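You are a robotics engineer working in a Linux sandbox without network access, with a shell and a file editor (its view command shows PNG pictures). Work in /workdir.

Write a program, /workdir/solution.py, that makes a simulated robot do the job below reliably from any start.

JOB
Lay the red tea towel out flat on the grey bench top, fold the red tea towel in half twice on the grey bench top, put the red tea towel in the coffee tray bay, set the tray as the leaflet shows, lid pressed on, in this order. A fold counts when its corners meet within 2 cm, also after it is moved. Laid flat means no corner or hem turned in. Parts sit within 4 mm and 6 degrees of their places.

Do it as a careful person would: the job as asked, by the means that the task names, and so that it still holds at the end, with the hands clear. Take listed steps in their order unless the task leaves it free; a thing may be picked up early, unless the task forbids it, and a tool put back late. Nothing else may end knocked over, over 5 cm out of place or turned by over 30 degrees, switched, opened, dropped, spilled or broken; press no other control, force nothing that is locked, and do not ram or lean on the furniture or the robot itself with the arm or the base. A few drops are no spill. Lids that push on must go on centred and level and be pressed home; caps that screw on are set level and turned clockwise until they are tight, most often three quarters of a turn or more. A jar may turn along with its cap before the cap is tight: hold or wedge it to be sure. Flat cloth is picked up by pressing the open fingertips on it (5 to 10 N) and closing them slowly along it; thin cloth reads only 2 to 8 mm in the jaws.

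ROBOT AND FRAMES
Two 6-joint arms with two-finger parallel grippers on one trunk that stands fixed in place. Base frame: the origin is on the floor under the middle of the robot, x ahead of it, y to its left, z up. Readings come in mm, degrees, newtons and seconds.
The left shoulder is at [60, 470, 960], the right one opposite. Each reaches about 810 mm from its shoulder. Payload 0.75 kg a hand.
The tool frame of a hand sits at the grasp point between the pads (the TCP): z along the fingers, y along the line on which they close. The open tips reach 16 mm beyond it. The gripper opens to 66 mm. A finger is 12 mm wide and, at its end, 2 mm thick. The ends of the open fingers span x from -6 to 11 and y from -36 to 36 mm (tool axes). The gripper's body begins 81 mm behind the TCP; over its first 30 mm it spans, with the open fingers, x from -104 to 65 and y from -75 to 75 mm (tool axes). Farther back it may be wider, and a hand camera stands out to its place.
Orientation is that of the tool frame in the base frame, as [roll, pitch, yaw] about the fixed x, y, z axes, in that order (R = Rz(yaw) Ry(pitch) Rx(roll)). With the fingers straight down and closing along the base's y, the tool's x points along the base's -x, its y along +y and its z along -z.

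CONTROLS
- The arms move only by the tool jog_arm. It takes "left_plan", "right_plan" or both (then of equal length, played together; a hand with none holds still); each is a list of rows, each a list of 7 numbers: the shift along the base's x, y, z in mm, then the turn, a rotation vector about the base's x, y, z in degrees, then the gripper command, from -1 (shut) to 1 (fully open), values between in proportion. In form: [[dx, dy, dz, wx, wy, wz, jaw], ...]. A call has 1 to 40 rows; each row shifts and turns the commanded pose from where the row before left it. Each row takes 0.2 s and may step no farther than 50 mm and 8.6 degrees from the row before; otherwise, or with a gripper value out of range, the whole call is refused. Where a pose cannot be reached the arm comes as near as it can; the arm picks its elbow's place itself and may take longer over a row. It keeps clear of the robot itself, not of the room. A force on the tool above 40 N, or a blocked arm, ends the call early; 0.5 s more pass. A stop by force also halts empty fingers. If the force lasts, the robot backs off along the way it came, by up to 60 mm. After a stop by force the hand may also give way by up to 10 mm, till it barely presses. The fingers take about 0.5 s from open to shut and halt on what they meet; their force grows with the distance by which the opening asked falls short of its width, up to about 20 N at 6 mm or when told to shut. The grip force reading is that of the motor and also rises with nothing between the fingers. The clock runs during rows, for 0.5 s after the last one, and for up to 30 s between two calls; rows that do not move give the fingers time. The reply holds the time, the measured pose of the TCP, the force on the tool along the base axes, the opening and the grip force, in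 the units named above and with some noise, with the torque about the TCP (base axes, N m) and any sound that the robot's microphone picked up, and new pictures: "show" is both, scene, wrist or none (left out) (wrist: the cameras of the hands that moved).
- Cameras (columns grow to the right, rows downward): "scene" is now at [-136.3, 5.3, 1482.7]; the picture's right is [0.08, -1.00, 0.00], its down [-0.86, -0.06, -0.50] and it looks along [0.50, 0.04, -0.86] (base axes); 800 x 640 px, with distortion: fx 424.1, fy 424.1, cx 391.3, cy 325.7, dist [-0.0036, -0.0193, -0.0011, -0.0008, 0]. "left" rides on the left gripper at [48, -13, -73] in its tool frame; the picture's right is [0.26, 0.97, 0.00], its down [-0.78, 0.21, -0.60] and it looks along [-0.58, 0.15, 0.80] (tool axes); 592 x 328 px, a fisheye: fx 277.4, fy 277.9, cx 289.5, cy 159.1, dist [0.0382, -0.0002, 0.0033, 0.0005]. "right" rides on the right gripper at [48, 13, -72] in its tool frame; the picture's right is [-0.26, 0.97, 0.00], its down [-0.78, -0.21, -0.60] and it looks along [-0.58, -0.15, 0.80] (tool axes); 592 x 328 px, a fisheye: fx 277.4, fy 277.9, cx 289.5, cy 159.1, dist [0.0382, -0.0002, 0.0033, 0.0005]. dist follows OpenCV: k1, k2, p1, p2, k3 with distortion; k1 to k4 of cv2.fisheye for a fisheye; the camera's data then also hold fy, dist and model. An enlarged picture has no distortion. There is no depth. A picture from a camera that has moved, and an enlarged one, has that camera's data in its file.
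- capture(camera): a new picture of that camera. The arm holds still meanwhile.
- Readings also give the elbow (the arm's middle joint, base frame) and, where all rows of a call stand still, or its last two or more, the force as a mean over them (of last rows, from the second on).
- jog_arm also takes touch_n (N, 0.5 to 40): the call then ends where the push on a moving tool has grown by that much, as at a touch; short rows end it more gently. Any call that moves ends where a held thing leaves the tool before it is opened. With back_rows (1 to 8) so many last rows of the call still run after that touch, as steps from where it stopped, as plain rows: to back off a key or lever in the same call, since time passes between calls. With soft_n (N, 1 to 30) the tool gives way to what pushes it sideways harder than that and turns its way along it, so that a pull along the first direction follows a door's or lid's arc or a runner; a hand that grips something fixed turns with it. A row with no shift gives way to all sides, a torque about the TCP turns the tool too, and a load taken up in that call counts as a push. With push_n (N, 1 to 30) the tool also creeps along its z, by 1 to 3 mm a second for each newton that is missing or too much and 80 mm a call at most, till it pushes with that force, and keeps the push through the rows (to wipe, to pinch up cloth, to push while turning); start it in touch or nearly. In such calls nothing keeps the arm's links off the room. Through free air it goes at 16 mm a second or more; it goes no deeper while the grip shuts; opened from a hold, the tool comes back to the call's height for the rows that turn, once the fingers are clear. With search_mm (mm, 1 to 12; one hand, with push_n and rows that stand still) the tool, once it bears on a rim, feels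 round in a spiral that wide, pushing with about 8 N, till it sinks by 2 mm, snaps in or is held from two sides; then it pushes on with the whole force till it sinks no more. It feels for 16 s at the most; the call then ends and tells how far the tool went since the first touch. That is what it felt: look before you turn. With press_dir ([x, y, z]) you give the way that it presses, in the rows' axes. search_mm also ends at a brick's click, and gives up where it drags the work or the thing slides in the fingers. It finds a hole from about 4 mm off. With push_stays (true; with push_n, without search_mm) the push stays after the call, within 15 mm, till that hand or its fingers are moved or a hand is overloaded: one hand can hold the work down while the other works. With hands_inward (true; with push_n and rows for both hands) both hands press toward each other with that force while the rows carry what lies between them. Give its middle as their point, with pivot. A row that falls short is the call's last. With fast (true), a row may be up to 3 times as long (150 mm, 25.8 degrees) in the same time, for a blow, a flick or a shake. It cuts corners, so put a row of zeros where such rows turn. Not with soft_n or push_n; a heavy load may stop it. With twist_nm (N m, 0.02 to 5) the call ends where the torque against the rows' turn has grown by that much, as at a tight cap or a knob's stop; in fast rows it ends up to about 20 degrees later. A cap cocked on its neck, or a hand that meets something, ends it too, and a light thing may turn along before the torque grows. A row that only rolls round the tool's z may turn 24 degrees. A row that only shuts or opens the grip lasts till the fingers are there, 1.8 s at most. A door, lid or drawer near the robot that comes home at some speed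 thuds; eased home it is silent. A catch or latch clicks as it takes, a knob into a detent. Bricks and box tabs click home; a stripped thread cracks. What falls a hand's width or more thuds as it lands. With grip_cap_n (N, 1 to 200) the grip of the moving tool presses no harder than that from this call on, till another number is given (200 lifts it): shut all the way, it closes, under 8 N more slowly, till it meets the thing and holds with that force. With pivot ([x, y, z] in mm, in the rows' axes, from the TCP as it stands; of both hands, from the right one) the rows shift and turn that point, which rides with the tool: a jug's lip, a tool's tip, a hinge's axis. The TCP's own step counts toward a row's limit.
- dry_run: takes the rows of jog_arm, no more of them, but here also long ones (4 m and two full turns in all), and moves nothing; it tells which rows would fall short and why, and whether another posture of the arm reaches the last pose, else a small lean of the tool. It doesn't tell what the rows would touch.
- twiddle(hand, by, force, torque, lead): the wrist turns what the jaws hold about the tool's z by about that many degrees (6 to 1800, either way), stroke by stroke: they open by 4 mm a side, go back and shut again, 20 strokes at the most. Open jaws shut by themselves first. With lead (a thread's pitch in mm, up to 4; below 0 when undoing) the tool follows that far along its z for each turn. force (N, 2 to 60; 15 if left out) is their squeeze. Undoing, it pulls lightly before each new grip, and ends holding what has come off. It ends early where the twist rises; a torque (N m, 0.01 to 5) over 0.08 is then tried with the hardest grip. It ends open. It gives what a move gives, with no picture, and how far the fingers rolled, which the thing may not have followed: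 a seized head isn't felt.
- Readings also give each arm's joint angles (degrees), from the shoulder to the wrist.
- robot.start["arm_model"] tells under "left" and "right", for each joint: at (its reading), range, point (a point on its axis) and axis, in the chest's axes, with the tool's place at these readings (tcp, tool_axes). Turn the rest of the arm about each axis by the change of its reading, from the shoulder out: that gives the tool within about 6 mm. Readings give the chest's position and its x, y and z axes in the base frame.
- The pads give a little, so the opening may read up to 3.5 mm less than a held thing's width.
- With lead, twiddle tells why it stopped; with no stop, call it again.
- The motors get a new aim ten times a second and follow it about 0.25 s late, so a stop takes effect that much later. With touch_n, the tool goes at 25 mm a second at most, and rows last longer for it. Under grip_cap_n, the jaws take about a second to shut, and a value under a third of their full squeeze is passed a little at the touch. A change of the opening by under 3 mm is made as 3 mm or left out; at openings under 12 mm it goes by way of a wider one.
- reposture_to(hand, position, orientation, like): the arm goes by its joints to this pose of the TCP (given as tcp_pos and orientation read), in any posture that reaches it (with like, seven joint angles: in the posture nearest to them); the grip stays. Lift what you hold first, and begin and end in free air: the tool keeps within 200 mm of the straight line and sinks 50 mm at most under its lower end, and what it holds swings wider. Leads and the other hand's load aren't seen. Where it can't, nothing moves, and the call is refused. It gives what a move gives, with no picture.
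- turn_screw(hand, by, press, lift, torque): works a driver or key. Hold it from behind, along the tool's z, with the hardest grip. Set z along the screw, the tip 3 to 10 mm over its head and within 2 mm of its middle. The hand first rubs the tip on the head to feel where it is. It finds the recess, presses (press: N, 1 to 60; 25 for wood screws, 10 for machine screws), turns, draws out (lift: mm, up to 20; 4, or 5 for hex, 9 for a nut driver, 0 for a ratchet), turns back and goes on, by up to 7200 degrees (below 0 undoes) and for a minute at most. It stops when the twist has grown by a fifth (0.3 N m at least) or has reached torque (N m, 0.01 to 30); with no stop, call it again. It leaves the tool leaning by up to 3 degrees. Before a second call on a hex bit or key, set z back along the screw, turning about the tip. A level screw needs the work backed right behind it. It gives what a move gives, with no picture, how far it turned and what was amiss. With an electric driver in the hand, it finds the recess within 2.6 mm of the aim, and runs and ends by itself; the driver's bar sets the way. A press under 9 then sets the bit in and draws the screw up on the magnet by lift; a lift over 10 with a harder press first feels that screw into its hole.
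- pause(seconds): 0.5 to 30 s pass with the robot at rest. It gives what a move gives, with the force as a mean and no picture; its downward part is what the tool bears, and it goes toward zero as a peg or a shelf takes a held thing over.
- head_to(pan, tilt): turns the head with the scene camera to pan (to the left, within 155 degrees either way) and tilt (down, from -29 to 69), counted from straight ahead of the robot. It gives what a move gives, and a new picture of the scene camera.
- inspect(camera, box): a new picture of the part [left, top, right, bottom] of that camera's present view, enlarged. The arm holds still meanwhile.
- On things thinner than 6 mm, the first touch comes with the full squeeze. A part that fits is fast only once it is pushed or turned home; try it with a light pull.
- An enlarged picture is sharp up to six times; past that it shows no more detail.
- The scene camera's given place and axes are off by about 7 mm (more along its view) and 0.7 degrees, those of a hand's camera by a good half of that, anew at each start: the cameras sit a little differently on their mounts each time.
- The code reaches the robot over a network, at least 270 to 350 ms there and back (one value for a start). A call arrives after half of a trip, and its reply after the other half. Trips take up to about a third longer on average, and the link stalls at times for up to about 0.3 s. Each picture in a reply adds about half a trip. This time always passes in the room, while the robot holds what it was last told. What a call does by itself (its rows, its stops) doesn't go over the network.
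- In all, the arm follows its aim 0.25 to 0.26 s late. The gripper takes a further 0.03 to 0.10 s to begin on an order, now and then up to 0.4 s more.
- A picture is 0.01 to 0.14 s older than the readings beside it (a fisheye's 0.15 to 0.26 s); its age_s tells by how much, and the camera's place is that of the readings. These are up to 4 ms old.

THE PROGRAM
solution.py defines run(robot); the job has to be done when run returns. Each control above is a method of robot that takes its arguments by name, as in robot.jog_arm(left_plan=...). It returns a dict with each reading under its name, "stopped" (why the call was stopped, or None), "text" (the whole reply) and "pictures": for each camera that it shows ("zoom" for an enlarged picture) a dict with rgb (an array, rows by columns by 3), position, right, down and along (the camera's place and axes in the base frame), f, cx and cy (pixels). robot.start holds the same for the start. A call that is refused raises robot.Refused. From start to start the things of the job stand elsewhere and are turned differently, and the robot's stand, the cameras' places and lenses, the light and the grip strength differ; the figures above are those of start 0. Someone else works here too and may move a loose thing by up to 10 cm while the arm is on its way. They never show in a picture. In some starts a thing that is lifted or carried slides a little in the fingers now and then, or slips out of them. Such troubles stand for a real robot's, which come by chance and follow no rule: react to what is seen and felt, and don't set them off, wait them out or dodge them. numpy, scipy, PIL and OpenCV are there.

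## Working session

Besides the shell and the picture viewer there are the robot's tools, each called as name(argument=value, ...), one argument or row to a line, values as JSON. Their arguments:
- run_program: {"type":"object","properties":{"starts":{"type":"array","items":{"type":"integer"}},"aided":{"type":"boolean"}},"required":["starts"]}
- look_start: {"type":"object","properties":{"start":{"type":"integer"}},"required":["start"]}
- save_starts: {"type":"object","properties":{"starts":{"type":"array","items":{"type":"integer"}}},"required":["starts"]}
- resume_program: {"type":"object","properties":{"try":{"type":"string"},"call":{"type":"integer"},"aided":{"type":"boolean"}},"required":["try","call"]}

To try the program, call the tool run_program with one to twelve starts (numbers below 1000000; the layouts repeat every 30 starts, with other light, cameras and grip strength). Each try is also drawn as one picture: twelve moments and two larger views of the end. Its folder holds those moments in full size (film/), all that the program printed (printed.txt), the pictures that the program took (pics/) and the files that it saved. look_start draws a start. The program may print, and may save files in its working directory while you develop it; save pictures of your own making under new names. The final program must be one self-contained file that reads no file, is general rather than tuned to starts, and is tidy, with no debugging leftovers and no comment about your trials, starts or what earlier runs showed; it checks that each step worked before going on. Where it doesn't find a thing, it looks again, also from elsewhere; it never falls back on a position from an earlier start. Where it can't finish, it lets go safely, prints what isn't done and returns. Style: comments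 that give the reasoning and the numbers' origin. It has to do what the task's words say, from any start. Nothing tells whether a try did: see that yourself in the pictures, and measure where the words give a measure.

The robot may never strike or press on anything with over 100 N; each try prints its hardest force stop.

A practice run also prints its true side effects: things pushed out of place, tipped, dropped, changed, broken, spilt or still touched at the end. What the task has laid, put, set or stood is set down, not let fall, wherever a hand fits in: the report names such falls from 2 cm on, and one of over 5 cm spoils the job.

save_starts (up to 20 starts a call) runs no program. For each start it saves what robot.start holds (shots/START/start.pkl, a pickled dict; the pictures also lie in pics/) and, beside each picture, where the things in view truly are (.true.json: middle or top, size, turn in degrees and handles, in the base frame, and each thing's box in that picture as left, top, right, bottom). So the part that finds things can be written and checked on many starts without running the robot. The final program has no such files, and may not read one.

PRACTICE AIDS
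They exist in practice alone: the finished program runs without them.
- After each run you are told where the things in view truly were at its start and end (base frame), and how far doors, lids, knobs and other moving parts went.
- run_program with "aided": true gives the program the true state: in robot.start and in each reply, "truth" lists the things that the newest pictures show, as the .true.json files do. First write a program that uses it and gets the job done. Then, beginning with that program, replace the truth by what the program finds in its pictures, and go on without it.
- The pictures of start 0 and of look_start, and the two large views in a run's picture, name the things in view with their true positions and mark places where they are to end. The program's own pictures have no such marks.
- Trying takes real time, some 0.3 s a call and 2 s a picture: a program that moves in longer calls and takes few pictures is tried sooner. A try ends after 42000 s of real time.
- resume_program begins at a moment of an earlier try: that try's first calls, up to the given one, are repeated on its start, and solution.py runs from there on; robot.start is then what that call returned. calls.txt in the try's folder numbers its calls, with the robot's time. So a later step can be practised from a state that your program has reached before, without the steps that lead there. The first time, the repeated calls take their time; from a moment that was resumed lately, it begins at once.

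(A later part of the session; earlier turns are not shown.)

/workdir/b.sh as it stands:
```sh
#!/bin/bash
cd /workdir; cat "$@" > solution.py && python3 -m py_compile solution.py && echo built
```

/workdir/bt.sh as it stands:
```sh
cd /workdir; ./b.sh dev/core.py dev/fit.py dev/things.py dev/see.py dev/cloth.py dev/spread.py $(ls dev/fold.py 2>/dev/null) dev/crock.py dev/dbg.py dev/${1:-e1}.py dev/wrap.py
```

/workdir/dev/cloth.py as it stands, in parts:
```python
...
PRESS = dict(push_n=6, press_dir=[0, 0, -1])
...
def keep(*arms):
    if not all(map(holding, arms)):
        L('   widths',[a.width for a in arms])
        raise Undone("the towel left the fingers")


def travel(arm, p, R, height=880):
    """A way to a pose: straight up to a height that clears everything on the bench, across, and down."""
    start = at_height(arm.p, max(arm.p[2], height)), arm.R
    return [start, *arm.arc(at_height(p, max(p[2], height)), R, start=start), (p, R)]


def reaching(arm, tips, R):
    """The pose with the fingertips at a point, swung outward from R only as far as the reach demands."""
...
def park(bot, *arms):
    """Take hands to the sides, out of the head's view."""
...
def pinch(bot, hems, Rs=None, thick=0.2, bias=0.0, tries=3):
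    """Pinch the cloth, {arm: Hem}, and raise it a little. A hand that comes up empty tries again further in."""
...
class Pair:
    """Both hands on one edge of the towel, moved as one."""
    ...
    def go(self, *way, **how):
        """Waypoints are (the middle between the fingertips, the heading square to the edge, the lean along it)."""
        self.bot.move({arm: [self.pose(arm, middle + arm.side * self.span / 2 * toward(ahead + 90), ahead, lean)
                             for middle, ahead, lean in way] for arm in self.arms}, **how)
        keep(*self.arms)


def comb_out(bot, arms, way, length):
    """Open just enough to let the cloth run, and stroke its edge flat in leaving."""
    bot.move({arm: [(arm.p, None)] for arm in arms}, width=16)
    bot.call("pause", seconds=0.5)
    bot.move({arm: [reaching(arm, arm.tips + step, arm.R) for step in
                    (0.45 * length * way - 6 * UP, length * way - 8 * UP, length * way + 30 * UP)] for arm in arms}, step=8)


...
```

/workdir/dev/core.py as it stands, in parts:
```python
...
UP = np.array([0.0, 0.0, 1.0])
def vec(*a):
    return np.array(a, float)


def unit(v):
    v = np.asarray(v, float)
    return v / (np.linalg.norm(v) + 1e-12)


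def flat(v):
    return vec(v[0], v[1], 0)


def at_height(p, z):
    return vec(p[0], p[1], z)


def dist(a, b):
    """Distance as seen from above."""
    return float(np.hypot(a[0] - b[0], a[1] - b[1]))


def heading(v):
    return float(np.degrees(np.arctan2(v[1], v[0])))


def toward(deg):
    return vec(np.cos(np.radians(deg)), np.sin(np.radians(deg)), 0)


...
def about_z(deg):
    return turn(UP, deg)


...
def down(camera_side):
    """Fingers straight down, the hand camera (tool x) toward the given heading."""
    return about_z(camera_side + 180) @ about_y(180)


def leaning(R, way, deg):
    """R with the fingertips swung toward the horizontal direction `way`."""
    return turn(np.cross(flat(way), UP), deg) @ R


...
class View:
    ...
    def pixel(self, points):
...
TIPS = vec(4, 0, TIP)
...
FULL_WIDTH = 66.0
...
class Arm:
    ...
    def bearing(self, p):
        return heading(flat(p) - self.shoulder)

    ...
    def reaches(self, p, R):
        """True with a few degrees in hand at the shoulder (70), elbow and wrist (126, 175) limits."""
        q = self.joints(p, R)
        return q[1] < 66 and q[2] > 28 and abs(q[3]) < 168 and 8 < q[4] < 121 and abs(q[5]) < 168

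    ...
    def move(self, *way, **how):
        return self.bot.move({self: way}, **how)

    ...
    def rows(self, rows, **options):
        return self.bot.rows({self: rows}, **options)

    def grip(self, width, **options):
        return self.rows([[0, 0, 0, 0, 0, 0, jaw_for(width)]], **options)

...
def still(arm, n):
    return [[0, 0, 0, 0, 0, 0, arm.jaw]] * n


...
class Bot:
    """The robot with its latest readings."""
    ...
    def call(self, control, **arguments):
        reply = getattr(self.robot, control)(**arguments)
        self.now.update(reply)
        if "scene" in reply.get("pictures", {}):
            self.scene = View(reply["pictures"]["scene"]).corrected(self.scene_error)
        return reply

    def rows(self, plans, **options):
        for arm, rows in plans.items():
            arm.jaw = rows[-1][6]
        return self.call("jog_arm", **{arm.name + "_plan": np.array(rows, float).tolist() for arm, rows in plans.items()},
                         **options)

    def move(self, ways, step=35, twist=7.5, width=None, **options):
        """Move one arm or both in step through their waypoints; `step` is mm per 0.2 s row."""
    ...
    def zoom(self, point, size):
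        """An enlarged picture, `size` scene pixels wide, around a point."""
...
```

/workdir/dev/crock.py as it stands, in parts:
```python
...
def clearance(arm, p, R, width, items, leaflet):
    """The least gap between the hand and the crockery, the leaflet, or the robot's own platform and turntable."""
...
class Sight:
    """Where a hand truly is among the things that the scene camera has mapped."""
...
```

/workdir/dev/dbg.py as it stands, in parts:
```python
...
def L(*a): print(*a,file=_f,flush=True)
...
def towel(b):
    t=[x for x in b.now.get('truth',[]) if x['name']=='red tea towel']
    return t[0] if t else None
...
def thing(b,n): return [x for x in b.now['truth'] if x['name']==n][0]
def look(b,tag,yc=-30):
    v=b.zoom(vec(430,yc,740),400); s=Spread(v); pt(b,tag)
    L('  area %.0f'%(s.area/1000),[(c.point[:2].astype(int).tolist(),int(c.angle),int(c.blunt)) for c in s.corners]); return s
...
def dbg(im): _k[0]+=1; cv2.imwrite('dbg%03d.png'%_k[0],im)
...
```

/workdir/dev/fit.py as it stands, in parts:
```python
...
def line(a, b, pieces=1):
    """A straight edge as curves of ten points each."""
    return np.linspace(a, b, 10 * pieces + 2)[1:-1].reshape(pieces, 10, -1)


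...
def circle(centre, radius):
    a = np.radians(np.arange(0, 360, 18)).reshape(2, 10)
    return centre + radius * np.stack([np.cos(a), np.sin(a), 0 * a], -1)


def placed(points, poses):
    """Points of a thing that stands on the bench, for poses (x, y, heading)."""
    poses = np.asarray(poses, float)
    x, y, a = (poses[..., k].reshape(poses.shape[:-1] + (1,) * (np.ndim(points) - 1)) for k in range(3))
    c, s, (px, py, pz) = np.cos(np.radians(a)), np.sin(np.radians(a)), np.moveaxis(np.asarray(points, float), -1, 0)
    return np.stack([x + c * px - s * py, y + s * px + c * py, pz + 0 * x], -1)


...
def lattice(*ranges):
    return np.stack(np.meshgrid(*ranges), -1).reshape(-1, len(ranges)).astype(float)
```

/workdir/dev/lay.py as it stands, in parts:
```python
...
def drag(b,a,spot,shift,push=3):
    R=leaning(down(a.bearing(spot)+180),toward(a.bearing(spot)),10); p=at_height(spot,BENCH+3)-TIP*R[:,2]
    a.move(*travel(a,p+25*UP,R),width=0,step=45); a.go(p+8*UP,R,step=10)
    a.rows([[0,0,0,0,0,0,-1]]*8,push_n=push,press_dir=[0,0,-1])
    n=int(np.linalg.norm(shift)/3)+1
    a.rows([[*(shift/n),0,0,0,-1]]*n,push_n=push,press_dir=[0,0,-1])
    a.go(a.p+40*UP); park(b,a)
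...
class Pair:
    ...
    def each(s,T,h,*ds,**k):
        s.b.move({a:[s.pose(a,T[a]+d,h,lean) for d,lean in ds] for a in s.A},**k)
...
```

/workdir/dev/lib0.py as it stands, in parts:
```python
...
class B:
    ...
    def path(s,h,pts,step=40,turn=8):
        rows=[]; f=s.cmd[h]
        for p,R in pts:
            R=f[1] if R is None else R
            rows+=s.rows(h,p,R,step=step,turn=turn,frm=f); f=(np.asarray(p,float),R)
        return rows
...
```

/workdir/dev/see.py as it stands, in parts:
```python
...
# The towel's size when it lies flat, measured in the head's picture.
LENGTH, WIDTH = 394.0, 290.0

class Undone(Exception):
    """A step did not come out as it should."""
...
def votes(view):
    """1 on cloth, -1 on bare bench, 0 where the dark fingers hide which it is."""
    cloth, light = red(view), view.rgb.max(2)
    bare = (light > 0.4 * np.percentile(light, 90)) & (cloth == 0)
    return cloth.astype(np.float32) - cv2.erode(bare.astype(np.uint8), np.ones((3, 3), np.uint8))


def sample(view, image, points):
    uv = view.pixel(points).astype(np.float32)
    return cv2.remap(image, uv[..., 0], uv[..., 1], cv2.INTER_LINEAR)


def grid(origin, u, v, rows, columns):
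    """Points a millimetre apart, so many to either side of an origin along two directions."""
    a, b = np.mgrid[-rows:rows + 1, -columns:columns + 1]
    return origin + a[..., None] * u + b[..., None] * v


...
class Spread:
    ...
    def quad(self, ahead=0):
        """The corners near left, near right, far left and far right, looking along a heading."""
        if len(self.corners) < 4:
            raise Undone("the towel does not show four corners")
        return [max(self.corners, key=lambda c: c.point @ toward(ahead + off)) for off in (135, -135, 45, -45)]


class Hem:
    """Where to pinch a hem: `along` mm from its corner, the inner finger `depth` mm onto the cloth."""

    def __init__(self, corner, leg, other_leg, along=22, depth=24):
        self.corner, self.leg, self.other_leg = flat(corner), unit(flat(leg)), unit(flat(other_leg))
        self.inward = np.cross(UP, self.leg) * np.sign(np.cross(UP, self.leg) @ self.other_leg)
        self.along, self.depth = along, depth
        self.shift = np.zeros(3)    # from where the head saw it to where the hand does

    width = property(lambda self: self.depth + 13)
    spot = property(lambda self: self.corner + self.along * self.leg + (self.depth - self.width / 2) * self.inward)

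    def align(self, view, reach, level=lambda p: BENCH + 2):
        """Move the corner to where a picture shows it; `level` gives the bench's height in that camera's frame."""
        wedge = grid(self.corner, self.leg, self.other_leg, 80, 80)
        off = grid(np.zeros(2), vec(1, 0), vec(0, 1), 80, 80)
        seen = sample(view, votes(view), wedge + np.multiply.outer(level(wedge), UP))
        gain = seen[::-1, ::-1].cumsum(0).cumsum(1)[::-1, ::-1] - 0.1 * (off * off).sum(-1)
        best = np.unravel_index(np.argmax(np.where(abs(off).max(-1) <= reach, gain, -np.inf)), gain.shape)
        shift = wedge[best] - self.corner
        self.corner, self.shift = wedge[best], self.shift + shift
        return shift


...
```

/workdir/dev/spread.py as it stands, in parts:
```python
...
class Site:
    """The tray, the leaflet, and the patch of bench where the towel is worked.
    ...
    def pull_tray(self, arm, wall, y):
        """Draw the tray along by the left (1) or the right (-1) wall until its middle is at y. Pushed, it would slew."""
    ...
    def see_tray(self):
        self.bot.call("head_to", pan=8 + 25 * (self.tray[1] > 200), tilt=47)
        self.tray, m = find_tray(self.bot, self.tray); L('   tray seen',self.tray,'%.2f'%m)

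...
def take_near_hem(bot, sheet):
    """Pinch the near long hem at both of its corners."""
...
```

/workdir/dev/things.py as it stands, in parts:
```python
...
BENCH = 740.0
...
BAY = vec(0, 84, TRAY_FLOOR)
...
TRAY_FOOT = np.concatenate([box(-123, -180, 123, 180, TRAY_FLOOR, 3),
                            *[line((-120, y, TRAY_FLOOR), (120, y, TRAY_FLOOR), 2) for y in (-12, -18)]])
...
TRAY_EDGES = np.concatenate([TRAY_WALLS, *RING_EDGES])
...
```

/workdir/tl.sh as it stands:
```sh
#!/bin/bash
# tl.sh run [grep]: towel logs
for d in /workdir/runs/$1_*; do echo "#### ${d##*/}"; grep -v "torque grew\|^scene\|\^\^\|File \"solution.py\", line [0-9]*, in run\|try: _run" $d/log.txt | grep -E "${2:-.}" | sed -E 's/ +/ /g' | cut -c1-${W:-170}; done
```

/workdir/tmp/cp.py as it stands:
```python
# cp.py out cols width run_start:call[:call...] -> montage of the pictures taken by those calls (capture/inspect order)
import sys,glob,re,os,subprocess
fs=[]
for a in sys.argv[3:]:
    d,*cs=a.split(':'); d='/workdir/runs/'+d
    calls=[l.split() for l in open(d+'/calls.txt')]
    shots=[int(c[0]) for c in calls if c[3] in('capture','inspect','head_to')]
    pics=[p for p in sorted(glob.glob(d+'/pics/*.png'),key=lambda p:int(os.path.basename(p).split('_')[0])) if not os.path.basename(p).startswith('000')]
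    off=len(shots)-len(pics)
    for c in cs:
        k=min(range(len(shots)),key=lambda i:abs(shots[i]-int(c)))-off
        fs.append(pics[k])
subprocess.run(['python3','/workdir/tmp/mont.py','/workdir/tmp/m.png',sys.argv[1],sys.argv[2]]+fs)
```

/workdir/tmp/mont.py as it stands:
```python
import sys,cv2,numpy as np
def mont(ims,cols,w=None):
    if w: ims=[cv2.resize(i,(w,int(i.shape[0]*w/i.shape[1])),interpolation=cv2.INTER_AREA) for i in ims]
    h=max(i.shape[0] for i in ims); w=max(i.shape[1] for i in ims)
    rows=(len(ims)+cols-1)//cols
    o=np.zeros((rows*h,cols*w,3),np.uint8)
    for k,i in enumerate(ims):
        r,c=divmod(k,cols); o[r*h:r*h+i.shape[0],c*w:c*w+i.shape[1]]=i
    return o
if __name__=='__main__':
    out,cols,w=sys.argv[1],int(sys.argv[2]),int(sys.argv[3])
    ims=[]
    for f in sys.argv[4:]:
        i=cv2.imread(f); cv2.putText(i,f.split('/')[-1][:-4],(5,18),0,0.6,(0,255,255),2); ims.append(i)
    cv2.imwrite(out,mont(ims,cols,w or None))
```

```bash
cd /workdir; python3 - <<'E'
import re
s=open('dev/see.py').read()
s=s.replace('394.0, 290.0','392.0, 295.0')
s=s.replace('''    def align(self, view, reach, level=lambda p: BENCH + 2):''','''    grasp = property(lambda self: self.corner + self.along * self.leg + self.depth * self.inward)

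    def align(self, view, reach, level=lambda p: BENCH + 2):''').replace('''self.inward)

    grasp =''','''self.inward)
    grasp =''')
s+='''

def find_end(view, guess, ahead, width, reach=70):
    """The middle of a free end of the cloth and the heading in which it points, found by its three edges."""
    seen, half = votes(view), int(width / 2)
    a, b = np.mgrid[-55:56, -half - 10:half + 11]
    outside = np.maximum(a, abs(b) - width / 2)
    template = np.where(abs(outside) < 10, -np.sign(outside), 0).astype(np.float32)

    def match(ahead):
        u, v = toward(ahead), toward(ahead + 90)
        plan = sample(view, seen, grid(at_height(guess, BENCH + 2), u, v, 55 + reach, half + 10 + reach))
        _, score, _, (j, i) = cv2.minMaxLoc(cv2.matchTemplate(plan, template, cv2.TM_CCORR))
        return score / abs(template).sum(), flat(guess) + (i - reach) * u + (j - reach) * v, ahead
    score, end, ahead = max(map(match, ahead + np.arange(-24, 25)), key=lambda found: found[0]); L('   end %.2f'%score,end[:2],'%.0f'%ahead,'guess off',(end-guess)[:2])
    if score < 0.3:
        raise Undone("the towel's far end does not lie flat")
    return end, ahead


class Piece:
    """The folded towel as the head sees it: the least rectangle round it, lengthwise along about a heading."""

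    def __init__(self, spread, ahead):
        def extent(ahead):
            return np.percentile(spread.ring @ about_z(ahead)[:, :2], (3, 97), axis=0)
        self.spread = spread
        self.ahead = min(ahead + np.arange(-40, 40, 0.5), key=lambda ahead: np.ptp(extent(ahead), axis=0).prod())
        self.u, self.v = toward(self.ahead), toward(self.ahead + 90)
        self.length, self.width = np.ptp(extent(self.ahead), axis=0)
        self.middle = extent(self.ahead).mean(0) @ (self.u, self.v); L('   piece',self.middle[:2],'%.0f  %.0f x %.0f fill %.3f'%(self.ahead,self.length,self.width,spread.area/self.length/self.width))
'''
open('dev/see.py','w').write(s)
s=open('dev/cloth.py').read()
s=s.replace('''def comb_out(''','''def drag(bot, paths):
    """Slide the towel under the shut fingertips, {arm: ten points}. Its layers cling to each other more than to the bench."""
    def pose(arm, p, z):
        return reaching(arm, at_height(p, z), leaning(down(arm.bearing(p) + 180), toward(arm.bearing(p)), 12))
    lightly = dict(PRESS, push_n=3)
    bot.move({arm: travel(arm, *pose(arm, path[0], BENCH + 40)) for arm, path in paths.items()}, width=0, step=45)
    bot.move({arm: [pose(arm, path[0], BENCH + 12)] for arm, path in paths.items()}, step=10)
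    bot.rows({arm: still(arm, 8) for arm in paths}, **lightly)
    for k in (1, 4, 7):
        bot.move({arm: [pose(arm, p, arm.tips[2]) for p in path[k:k + 3]] for arm, path in paths.items()}, step=4, **lightly)
    bot.move({arm: [(arm.p + 45 * UP, None)] for arm in paths}, step=12)
    park(bot, *paths)


def comb_out(''')
open('dev/cloth.py','w').write(s)
E
cat > dev/fold.py <<'E'
# ---------------------------------------------------------------------------
# Folding
# ---------------------------------------------------------------------------

def far_corners(bot, hems, guess, ahead, width):
    """For each hand the corner on which it is to lay its own, and the heading of that end."""
    end, ahead = find_end(bot.zoom(at_height(guess - 50 * toward(ahead), BENCH), 150 + width / 2.5), guess, ahead, width)
    v = toward(ahead + 90)
    return {arm: Hem(end + arm.side * width / 2 * v, -arm.side * v, -toward(ahead), hem.along + 1, hem.depth)
            for arm, hem in hems.items()}, ahead


def come_down(bot, pair, corners, ahead, lean, steps):
    """Bring each hand to its corner by steps of (mm short, height), aiming anew by its own camera before each."""
    for k, (short, height) in enumerate(steps):
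        if k:
            L('   aim',*[corner.align(arm.look(), 35 if k == 1 else 20)[:2] for arm, corner in corners.items()])
        bot.move({arm: [pair.pose(arm, at_height(corner.grasp - short * toward(ahead), BENCH + height), ahead, lean)]
                  for arm, corner in corners.items()}, step=9)
        keep(*corners)
    L('   lean',*[(a.R[:,2]@about_z(ahead))[:2]*57.3 for a in corners]); [a.look() for a in corners]; pf(bot,'down',corners)


def first_fold(bot, site, sheet):
    """Turn the near long hem over onto the far one. Lifting it also draws the far one within reach."""
    flat_piece = Piece(sheet, 0)
    ahead, u = flat_piece.ahead, flat_piece.u
    pair, hems = take_near_hem(bot, sheet); L(_n[0],'HELD 1')
    start = flat(bot.left.tips + bot.right.tips) / 2
    foot = vec(max(285, site.edge + 25), start[1], BENCH)
    pair.go((at_height(start, BENCH + 50), ahead, 0), (foot + 5 * u + 85 * UP, ahead, -10), (foot + 135 * UP, ahead, -21),
            (foot + 20 * u + 122 * UP, ahead, -28), step=12)
    corners, ahead = far_corners(bot, hems, foot + 215 * u, ahead, LENGTH)
    pair.go((foot + 76 * u + 100 * UP, ahead, -35), step=12)
    come_down(bot, pair, corners, ahead, -35, [(34, 76), (10, 42), (0, 25), (0, 25)])
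    bot.move({arm: [(arm.p, None)] for arm in hems}, width=34)
    bot.call("pause", seconds=0.5)
    bot.move({arm: [(arm.p - 50 * arm.R[:, 2], None)] for arm in hems}, step=12)
    park(bot, *hems)
    return Piece(site.towel(), ahead + 90)


def end_pinch(arm, corner, ahead):
    """The Hem and the hand's orientation at a near corner of the strip. The hands lean apart to fit side by side."""
    inward = -arm.side * toward(ahead + 90)
    hem = Hem(corner, inward, toward(ahead), 23, 34 - 2 * arm.side)
    return hem, leaning(down(ahead + 90 * arm.side), inward, 30)


def strip_place(bot, site):
    """The near end and the heading with most room for the strip, which has to point between leaflet and tray."""
    leaflet = placed(line((0, -210, 0), (0, 210, 0), 3)[:, :, :].reshape(-1, 3), site.leaflet)
    tray = placed(line((-128, -185, 0), (128, -185, 0), 3).reshape(-1, 3), site.tray)

    def room(place):
        near, ahead = vec(*place[:2], 0), place[2]
        local = abs((np.vstack([leaflet, tray]) - near - LENGTH / 2 * toward(ahead)) @ about_z(ahead))[:, :2] - (LENGTH / 2, WIDTH / 4)
        gaps = [np.where(local.max(1) > 0, np.hypot(*local.clip(0).T), local.max(1)).min()]
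        for arm in (bot.left, bot.right):
            hem, R = end_pinch(arm, near + arm.side * WIDTH / 4 * toward(ahead + 90), ahead)
            tips = at_height(hem.spot, BENCH)
            gaps += [hem.corner[0] - site.edge, 10 + clearance(arm, tips - R @ TIPS, R, FULL_WIDTH, [], site.leaflet),
                     680 - dist(tips, arm.shoulder)]
        return min(*gaps, 35) - 0.25 * abs(ahead - 30) - 0.05 * dist(near, (345, 0))
    best = max(lattice(range(320, 421, 10), range(-70, 141, 10), range(20, 56, 5)), key=room); L('   place',best,'%.0f'%room(best))
    return vec(*best[:2], 0), best[2]


def slew(bot, site, strip):
    """Turn the strip on the bench until one end points at the robot, where both hands reach it."""
    near, ahead = strip_place(bot, site)
    middle, half = near + LENGTH / 2 * toward(ahead), LENGTH / 2 - 40
    drag(bot, {arm: [strip.middle + t * (middle - strip.middle)    # drawn apart a little, so that it stays smooth
                     + arm.side * (half + 3 * (t > 0)) * toward(strip.ahead + t * (ahead - strip.ahead)) for t in np.linspace(0, 1, 10)]
               for arm in (bot.left, bot.right)})
    return Piece(site.towel(), ahead)


def second_fold(bot, site, strip):
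    """Turn the strip's near end over onto its far one, swinging it round toward straight ahead on the way."""
    arms, was = (bot.left, bot.right), strip.ahead
    plans = {arm: end_pinch(arm, corner.point, was) for arm, corner in zip(arms, strip.spread.quad(was))}
    hems = {arm: hem for arm, (hem, _) in plans.items()}
    pinch(bot, hems, {arm: R for arm, (_, R) in plans.items()}); L(_n[0],'HELD 2'); pf(bot,'held')
    pair = Pair(bot, dist(bot.left.tips, bot.right.tips), {arm: end_pinch(arm, UP, 0)[1] for arm in arms})
    start, ahead = flat(bot.left.tips + bot.right.tips) / 2, max(0, was - 35)
    u, rise = toward(ahead), LENGTH / 2 - 28
    foot = vec(max(280, site.edge + 25), start[1] - 10, BENCH)
    # The crease of doubled cloth stays where the highest lift puts it, so it is laid back and down before going over.
    pair.go((at_height(start, BENCH + 50), was, 0), (at_height((start + foot) / 2, BENCH + 0.7 * rise), (2 * was + ahead) / 3, -7),
            (foot + (rise + 58) * UP, ahead, -13), (foot - 25 * u + (rise + 12) * UP, ahead, -18),
            (foot - 28 * u + (rise - 22) * UP, ahead, -18), step=14)
    corners, ahead = far_corners(bot, hems, foot + LENGTH / 2 * toward(ahead + 12), ahead + 12, strip.width)
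    for corner in corners.values():
        corner.depth -= 6
    end, u = sum(corner.grasp for corner in corners.values()) / 2, toward(ahead)
    pair.go(*[(at_height(end - (5 + short * rise) * u, BENCH + height * rise), ahead, -22)
              for short, height in ((0.85, 0.8), (0.55, 0.55))], step=11)
    come_down(bot, pair, corners, ahead, -22, [(52, 55), (24, 38), (9, 24)])
    comb_out(bot, arms, u, 55)
    park(bot, *arms)
    return Piece(site.towel(), ahead)


# ---------------------------------------------------------------------------
# Into the bay
# ---------------------------------------------------------------------------

def carry_pinch(packet):
    """The middle of the open end, deep enough to catch all four layers."""
    return Hem(packet.middle + packet.length / 2 * packet.u + packet.width / 2 * packet.v, -packet.v, -packet.u, packet.width / 2 + 4, 48)


def sight_bay(bot, site):
    """Hold the empty hand over the bay and find where it truly is there."""
    arm, bay = bot.left, placed(BAY, site.tray)
    sight, R = Sight(arm), down(site.tray[2] + 90)
    arm.move(*travel(arm, at_height(bay + vec(30, 0, 0), 850), R), width=FULL_WIDTH, step=45)
    for _ in range(3):
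        v=sight.look(placed(np.concatenate([TRAY_EDGES, TRAY_FOOT]), site.tray), bay).view; dbg(drawn(v,placed(np.concatenate([TRAY_EDGES, TRAY_FOOT]), site.tray)))
        if sight.sure:
            return sight.offset
    return np.zeros(3)


def put_in_bay(bot, site, packet):
    """Carry the packet by its open end, where the fingers keep the corners together, and draw it down into the bay."""
    arm = bot.left
    for _ in range(3):
        spot = carry_pinch(packet).spot
        shift = vec(min(0, max(440, site.edge + 215) - spot[0]), min(115, site.tray[1] - 290) - spot[1], 0)
        if dist(spot, arm.shoulder) < 560 or np.linalg.norm(shift) < 20:
            break
        drag(bot, {arm: packet.middle + 12 * unit(shift) + np.linspace(np.zeros(3), shift, 10)})
        packet = Piece(site.towel(), packet.ahead); pf(bot,'dragged')
    bay, ahead = placed(BAY, site.tray) - flat(sight_bay(bot, site)), site.tray[2]; L(_n[0],'BAY',bay)
    pinch(bot, {arm: carry_pinch(packet)}, thick=3, bias=0.7, tries=1); L(_n[0],'HELD 3'); bot.zoom(arm.tips,160); pf(bot,'held')
    start, R = at_height(arm.tips, BENCH), arm.R
    arm.move(*[reaching(arm, start - back * packet.u + z * UP, R) for back, z in ((20, 90), (90, 190), (110, 245))], step=15)
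    def over(*offsets):
        return [reaching(arm, bay + x * toward(ahead) + z * UP, down(ahead + 90)) for x, z in offsets]
    arm.move(*over((-150, 240), (-150, 190)), step=25); bot.zoom(bay+80*UP,260); pf(bot,'over')
    keep(arm)
    arm.move(*over((-80, 160), (0, 105), (40, 50), (50, 26)), step=10); bot.zoom(bay+40*UP,200); pf(bot,'in'); L(_n[0],'IN')
    arm.grip(16)
    bot.call("pause", seconds=0.5)
    arm.move((arm.p + 25 * toward(ahead), None), (arm.p + 25 * toward(ahead) + 60 * UP, None), step=8)
    park(bot, arm); bot.zoom(bay,150); pf(bot,'BAYED')


def bring_tray_back(bot, site):
    """Each hand draws the tray as far as it reaches. It stops 12 mm short, for the finger between it and the board."""
    for _ in range(5):
        site.see_tray()
        if dist(site.tray, site.home) < 30:
            return
        arm = bot.left if site.tray[1] > 230 else bot.right
        site.pull_tray(arm, -1, 185 if arm is bot.left else site.home[1] + 12)
        park(bot, arm)
    raise Undone("the tray would not slide back")
E
cat >> dev/dbg.py <<'E'
def drawn(v,curves):
    im=v.rgb[...,::-1].copy()
    for p in np.nan_to_num(v.pixel(curves).reshape(-1,2)):
        if abs(p).max()<2000: cv2.circle(im,tuple(int(x) for x in p*16),12,(255,0,255),-1,cv2.LINE_AA,4)
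    return im
def pf(b,tag='',*_):
    if 'truth' not in b.now: return
    if not towel(b) or tag in('held','down'): b.call('capture',camera='scene')
    t=towel(b)
    if not t: return
    C=corners(b); D=np.linalg.norm(C[:,None]-C,axis=2); o=np.sort(D[np.triu_indices(4,1)])
    y=[x for x in b.now['truth'] if x['name']=='coffee tray bay']; K=np.array(t['corners'])[:,:2]
    L(_n[0],tag,'t=%.0f'%b.now['clock'],' '.join('%d,%d,%d'%(c[0],c[1],c[2]-740) for c in C),'top %d open %.2f'%(t['top_z']-740,t['lies_open']),'GAP',*(o[[0,1,5]].round() if o[5]<100 else o[:2].round()),*(['bay',K.min(0)-y[0]['top'][:2],K.max(0)-y[0]['top'][:2]] if y and tag[:3]=='BAY' else []))
SITES={265.4:([440.4,52.2,.4],[659.6,-27.5,-.1],218,290,87,[422.7,589.3,-6.4],-4),361.8:([489.2,-104.4,-.5],[711,-187.1,-1.7],268,293,0,[482.7,426,-2.9],-4.7),
882.6:([413.8,-43.5,-.6],[632.9,-121.3,-2],236,290,0,[412.9,515,-.3],11.6),408.8:([460,7.6,.7],[699.3,-87.2,-.3],237,290,43,[451.4,569.9,-1.8],4.7),
247.8:([397.1,-154.1,.3],[623.6,-242.8,-1.2],222,284,-21,[425.7,380.8,5.8],2.2),266.9:([447.5,-96.9,-.2],[675.8,-194.1,-2.1],225,290,0,[448.7,450.3,-1.2],10)}
def resumed(b):
    b.call('head_to',pan=8,tilt=47); t=np.array(thing(b,'coffee tray')['centre'][:2])
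    home,leaflet,edge,near,middle,tray,e=min(SITES.values(),key=lambda s:dist(s[5],t))
    s=Site.__new__(Site); s.bot=b; s.home,s.leaflet,s.tray=vec(*home),vec(*leaflet),vec(*tray); s.edge,s.near,s.middle,s.aside=edge,near,middle,home[1]+545
    b.scene_error[2]=e; return s
E
cat > dev/e2.py <<'E'
def run(robot):
    b=Bot(robot); site=resumed(b)
    strip=first_fold(b,site,site.towel()); pf(b,'FOLD1')
    strip=slew(b,site,strip); pf(b,'SLEWED')
    packet=second_fold(b,site,strip); pf(b,'FOLD2')
    put_in_bay(b,site,packet)
    bring_tray_back(b,site); b.zoom(placed(BAY,site.tray),150); pf(b,'BAY BACK')
E
./bt.sh e2
```

```text
built
```

resume_program(
  try="runs/087_start9",
  call=142,
  aided=true,
)

```text
start 9: the program ran to its end; ended at 579 s after 167 calls; force stops 0; side effects: none; picture: runs/088_start9/film.png
truly, at the start (base frame, mm): red tea towel middle [477.0, 296.0, 763.0], its own corners [[499.0, 344.0, 741.0], [571.0, 237.0, 761.0], [451.0, 289.0, 802.0], [436.0, 391.0, 741.0]], 27% lying open; grey bench top top [625.0, 10.0, 740.0], turned -90.0 degrees; coffee tray bay top [445.0, -17.0, 745.0], turned -90.0 degrees; espresso cup middle [315.0, -348.0, 777.0], turned -90.0 degrees; espresso cup middle [399.0, -348.0, 777.0], turned -90.0 degrees; espresso cup middle [323.0, -441.0, 777.0], turned -73.0 degrees; espresso cup middle [447.0, -428.0, 777.0], turned 95.0 degrees; sugar pot middle [483.0, -348.0, 779.0], turned -90.0 degrees; milk flask middle [546.0, -363.0, 786.0], turned 88.0 degrees; sugar pot lid middle [545.0, -440.0, 762.0], turned -10.0 degrees; coffee tray middle [445.0, -100.0, 755.0], turned -90.0 degrees; crockery board middle [435.0, -390.0, 744.0], turned -90.0 degrees
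truly, at the end (base frame, mm): red tea towel middle [393.0, 41.0, 746.0], its own corners [[504.0, 15.0, 742.0], [480.0, -6.0, 753.0], [507.0, 1.0, 756.0], [503.0, -8.0, 741.0]], 26% lying open; grey bench top top [625.0, 10.0, 740.0], turned -90.0 degrees; coffee tray bay top [449.0, 530.0, 745.0], turned -91.0 degrees; espresso cup middle [315.0, -348.0, 777.0], turned -90.0 degrees; espresso cup middle [399.0, -348.0, 777.0], turned -90.0 degrees; espresso cup middle [323.0, -441.0, 777.0], turned -73.0 degrees; espresso cup middle [447.0, -428.0, 777.0], turned 95.0 degrees; sugar pot middle [483.0, -348.0, 779.0], turned -90.0 degrees; milk flask middle [546.0, -363.0, 786.0], turned 88.0 degrees; sugar pot lid middle [545.0, -440.0, 762.0], turned -10.0 degrees; coffee tray middle [447.0, 446.0, 755.0], turned -91.0 degrees; leaflet middle [763.0, -198.0, 873.0], turned -91.0 degrees; crockery board middle [435.0, -390.0, 744.0], turned -90.0 degrees
```

```bash
cd /workdir; ./tl.sh 088; grep -n "capture\|inspect" runs/088_start9/calls.txt | awk '{printf "%s:%s ", $1,$4}' | tail -c 1500
```

```text
#### 088_start9
 piece [444. 2.9] 5 298 x 397 fill 0.972
 l shift [-0.3 3. ] [-1.1 0.9] level 2.2 z 740 off [0.4 0.6 0.7]
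 r shift [ 0.8 -13. ] [-1.6 3.9] level 2.2 z 740 off [0.3 1.1 0.8]
 STOP 27 stopped in row 5 (left hand): the held thing left the tool; the commanded pose is now the measured o
27 pinched [1.4, 3.9] [(0.0, 0.0), (1.8, 27.4)]
 l shift [-10.7 -3.8] [-0.2 2. ] level 2.1 z 740 off [-0.3 0.3 -1.2]
42 pinched [2.1] [(1.8, 12.3)]
43 HELD 1
 end 0.73 [503.4 -7.6] 4 guess off [ 4.2 -17.7]
 aim [-4.3 18.7] [-1.3 3.9]
 aim [ 1.1 -0.9] [-1.1 1.9]
 aim [0. 0.] [ 0.1 -1. ]
 lean [-31. -1.6] [-21.1 6.8]
59 down t=357 483,200,3 513,-188,1 496,-194,36 470,182,39 top 42 open 0.49 GAP 39.0 42.0
 piece [437.4 4.6] 91 398 x 150 fill 0.952
65 FOLD1 t=368 483,200,1 513,-189,1 512,-192,6 507,194,1 top 19 open 0.52 GAP 6.0 25.0
 place [340. 0. 30.] 35
 piece [507.2 96.5] 30 404 x 149 fill 0.965
75 SLEWED t=402 704,146,1 373,-68,1 368,-69,5 710,123,1 top 19 open 0.51 GAP 6.0 24.0
 l shift [-3. 5.2] [10.2 2.3] level 3.5 z 740 off [-0. -0.2 -0.3]
 r shift [ -6.1 -11.5] [3.1 0.6] level 1.2 z 739 off [-1.1 0.8 -0.1]
99 pinched [2.3, 2.8] [(2.3, 28.0), (2.8, 10.2)]
101 HELD 2
102 held t=445 691,147,2 384,-55,24 390,-51,36 697,124,1 top 36 open 0.47 GAP 14.0 24.0
 end 0.54 [491.8 71. ] 15 guess off [20.1 29.2]
 aim [ 8.8 -1.8] [-11.9 -13.5]
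 aim [-1. -0.3] [-1. -0.3]
 lean [-18.6 -28.7] [-9.1 35.5]
115 down t=465 504,14,2 451,-17,31 460,-15,40 503,-9,1 top 43 open 0.26 GAP 13.0 23.0 68.0
 119 left hand out of reach, approached as far as the arm can: row 25 (row 25: joint 4 at its end (1 is at the shoulder); short by 36.0 mm and 6.
 piece [400.5 46.2] 15 208 x 149 fill 0.946
121 FOLD2 t=483 504,15,2 480,-6,13 507,1,16 503,-8,1 top 35 open 0.26 GAP 18.0 20.0 34.0
 122 left hand out of reach, approached as far as the arm can: row 13 (row 13: joint 4 at its end (1 is at the shoulder); short by 12.0 mm and 2.
 123 left hand out of reach, approached as far as the arm can: row 27 (row 27: joint 4 at its end (1 is at the shoulder); short by 11.0 mm and 2.
 125 left hand out of reach, approached as far as the arm can: row 6 (row 6: joint 4 at its end (1 is at the shoulder); short by 4.0 mm and 0.0 d
 126 left hand out of reach, approached as far as the arm can: row 1 (row 1: joint 4 at its end (1 is at the shoulder); short by 3.0 mm and 0.0 d
 127 left hand out of reach, approached as far as the arm can: row 1 (row 1: joint 4 at its end (1 is at the shoulder); short by 4.0 mm and 0.0 d
 129 left hand out of reach, approached as far as the arm can: row 10 (row 10: joint 4 at its end (1 is at the shoulder); short by 46.0 mm and 6.
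 piece [400.4 46.2] 15 208 x 149 fill 0.946
131 dragged t=506 504,15,2 480,-6,13 507,1,16 503,-8,1 top 35 open 0.26 GAP 18.0 20.0 34.0
 132 left hand out of reach, approached as far as the arm can: row 5 (row 5: joint 4, 6 at its end (1 is at the shoulder); short by 26.0 mm and 3
 133 left hand out of reach, approached as far as the arm can: row 22 (row 22: joint 4, 6 at its end (1 is at the shoulder); short by 11.0 mm and
 135 left hand out of reach, approached as far as the arm can: row 2 (row 2: joint 4, 6 at its end (1 is at the shoulder); short by 0.0 mm and 0.
 136 left hand out of reach, approached as far as the arm can: row 1 (row 1: joint 4, 6 at its end (1 is at the shoulder); short by 4.0 mm and 0.
 137 left hand out of reach, approached as far as the arm can: row 1 (row 1: joint 4, 6 at its end (1 is at the shoulder); short by 4.0 mm and 0.
 139 left hand out of reach, approached as far as the arm can: row 9 (row 9: joint 4, 6 at its end (1 is at the shoulder); short by 11.0 mm and 3
 piece [400.5 46.2] 15 208 x 149 fill 0.946
141 dragged t=524 504,15,2 480,-6,13 507,1,16 503,-8,1 top 35 open 0.26 GAP 18.0 20.0 34.0
 142 left hand out of reach, approached as far as the arm can: row 7 (row 7: joint 4, 6 at its end (1 is at the shoulder); short by 13.0 mm and 2
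 143 left hand out of reach, approached as far as the arm can: row 15 (row 15: joint 4, 6 at its end (1 is at the shoulder); short by 10.0 mm and
 145 left hand out of reach, approached as far as the arm can: row 2 (row 2: joint 4, 6 at its end (1 is at the shoulder); short by 1.0 mm and 0.
 146 left hand out of reach, approached as far as the arm can: row 1 (row 1: joint 4, 6 at its end (1 is at the shoulder); short by 4.0 mm and 0.
 147 left hand out of reach, approached as far as the arm can: row 1 (row 1: joint 4, 6 at its end (1 is at the shoulder); short by 4.0 mm and 0.
 149 left hand out of reach, approached as far as the arm can: row 10 (row 10: joint 4, 6 at its end (1 is at the shoulder); short by 11.0 mm and
 piece [400.4 46.2] 15 208 x 149 fill 0.946
151 dragged t=542 504,15,2 480,-6,13 507,1,16 503,-8,1 top 35 open 0.26 GAP 18.0 20.0 34.0
 152 left hand out of reach, approached as far as the arm can: row 12 (row 12: joint 4 at its end (1 is at the shoulder); short by 8.0 mm and 3.0
 sight 0.47 [-7. 3.4 0. ] [ 0.8 0.9 -0.6]
153 BAY [457.5 530.9 745.5]
 154 left hand out of reach, approached as far as the arm can: row 6 (row 6: joint 4 at its end (1 is at the shoulder); short by 14.0 mm and 3.0 
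 157 left hand out of reach, approached as far as the arm can: row 11 (row 11: joint 4 at its end (1 is at the shoulder); short by 13.0 mm and 3.
 l shift [0. 0.] [-4.8 -1.3] level 13.6 z 763 off [ 0.3 -0.4 -0.2]
166 pinched [0.0] [(0.0, 20.7)]
Traceback (most recent call last):
 File "solution.py", line 1390, in put_in_bay
 pinch(bot, {arm: carry_pinch(packet)}, thick=3, bias=0.7, tries=1); L(_n[0],'HELD 3'); bot.zoom(arm.tips,160); pf(bot,'held')
 File "solution.py", line 927, in pinch
 raise Undone("the cloth could not be pinched")
<run_path>.Undone: the cloth could not be pinched
42:42:capture 46:46:capture 60:60:inspect 65:65:inspect 69:69:capture 71:71:capture 73:73:capture 75:75:capture 77:77:capture 79:79:capture 81:81:capture 83:83:capture 85:85:capture 87:87:capture 91:91:capture 95:95:inspect 98:98:capture 99:99:inspect 104:104:capture 105:105:capture 110:110:capture 114:114:capture 116:116:capture 118:118:capture 119:119:capture 124:124:capture 127:127:capture 129:129:capture 132:132:inspect 136:136:inspect 141:141:capture 142:142:inspect 144:144:capture 145:145:inspect 147:147:capture 148:148:capture 149:149:capture 150:150:capture 159:159:capture 164:164:capture 167:167:capture 168:168:capture 170:170:capture 171:171:capture 173:173:capture 174:174:capture 179:179:capture 183:183:capture 185:185:capture 187:187:inspect 190:190:capture 191:191:capture 193:193:capture 194:194:capture 196:196:capture 197:197:capture 199:199:capture 200:200:capture 201:201:capture 206:206:capture 207:207:inspect 216:216:capture 217:217:inspect 219:219:capture 220:220:capture 221:221:capture 222:222:capture 231:231:capture 235:235:capture 239:239:capture 240:240:capture 242:242:capture 243:243:capture 244:244:capture 246:246:inspect 249:249:capture 250:250:capture 252:252:capture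 253:253:capture 255:255:capture 256:256:capture 257:257:capture 262:262:capture 263:263:inspect 272:272:capture 273:273:inspect 282:282:capture 283:283:inspect 292:292:capture 293:293:inspect 295:295:capture 297:297:capture 298:298:capture 303:303:capture 307:307:capture 309:309:capture 
```

```bash
cd /workdir; python3 tmp/cp.py 3 520 088_start9:145:187:207:217:246:263:199:200:256
```

```text
(no output)
```

View /workdir/tmp/m.png

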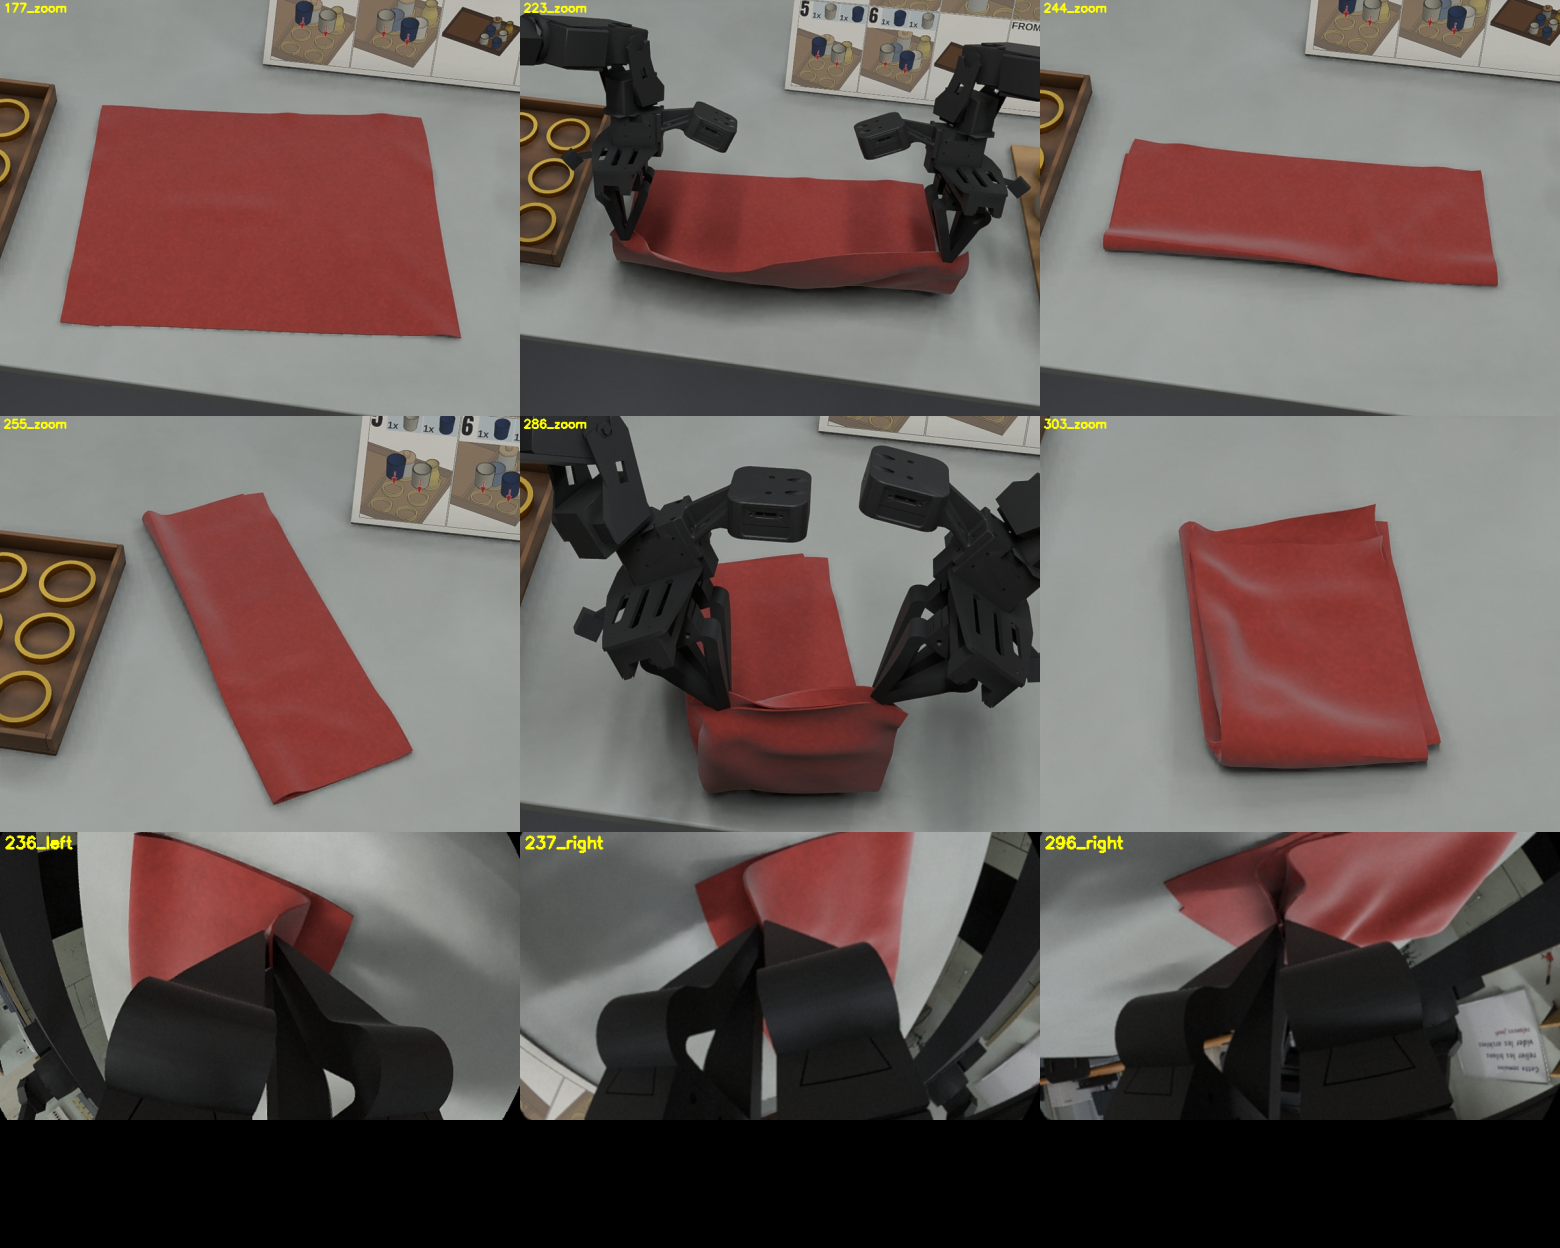

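```bash
cd /workdir; ls runs/088_start9/pics/*.png | sed 's/.*\///' | tr '\n' ' ' | tail -c 1300; python3 tmp/cp.py 4 440 088_start9:168:171:183:185:235:240:243:253:231:239:242:255
```

```text
174_zoom.png 175_scene.png 176_scene.png 177_zoom.png 179_left.png 180_left.png 181_right.png 182_right.png 193_left.png 198_right.png 201_left.png 202_right.png 204_left.png 205_right.png 208_left.png 209_left.png 214_left.png 219_left.png 221_left.png 223_zoom.png 226_left.png 227_right.png 229_left.png 230_right.png 233_left.png 234_right.png 236_left.png 237_right.png 238_scene.png 243_scene.png 244_zoom.png 254_scene.png 255_zoom.png 257_left.png 258_left.png 259_right.png 260_right.png 270_left.png 274_right.png 278_left.png 279_right.png 281_left.png 283_right.png 284_scene.png 286_zoom.png 289_left.png 290_right.png 292_left.png 293_right.png 295_left.png 296_right.png 297_scene.png 302_scene.png 303_zoom.png 312_scene.png 313_zoom.png 322_scene.png 323_zoom.png 332_scene.png 333_zoom.png 335_left.png 337_left.png 338_left.png 343_left.png 348_left.png 350_left.png 
```

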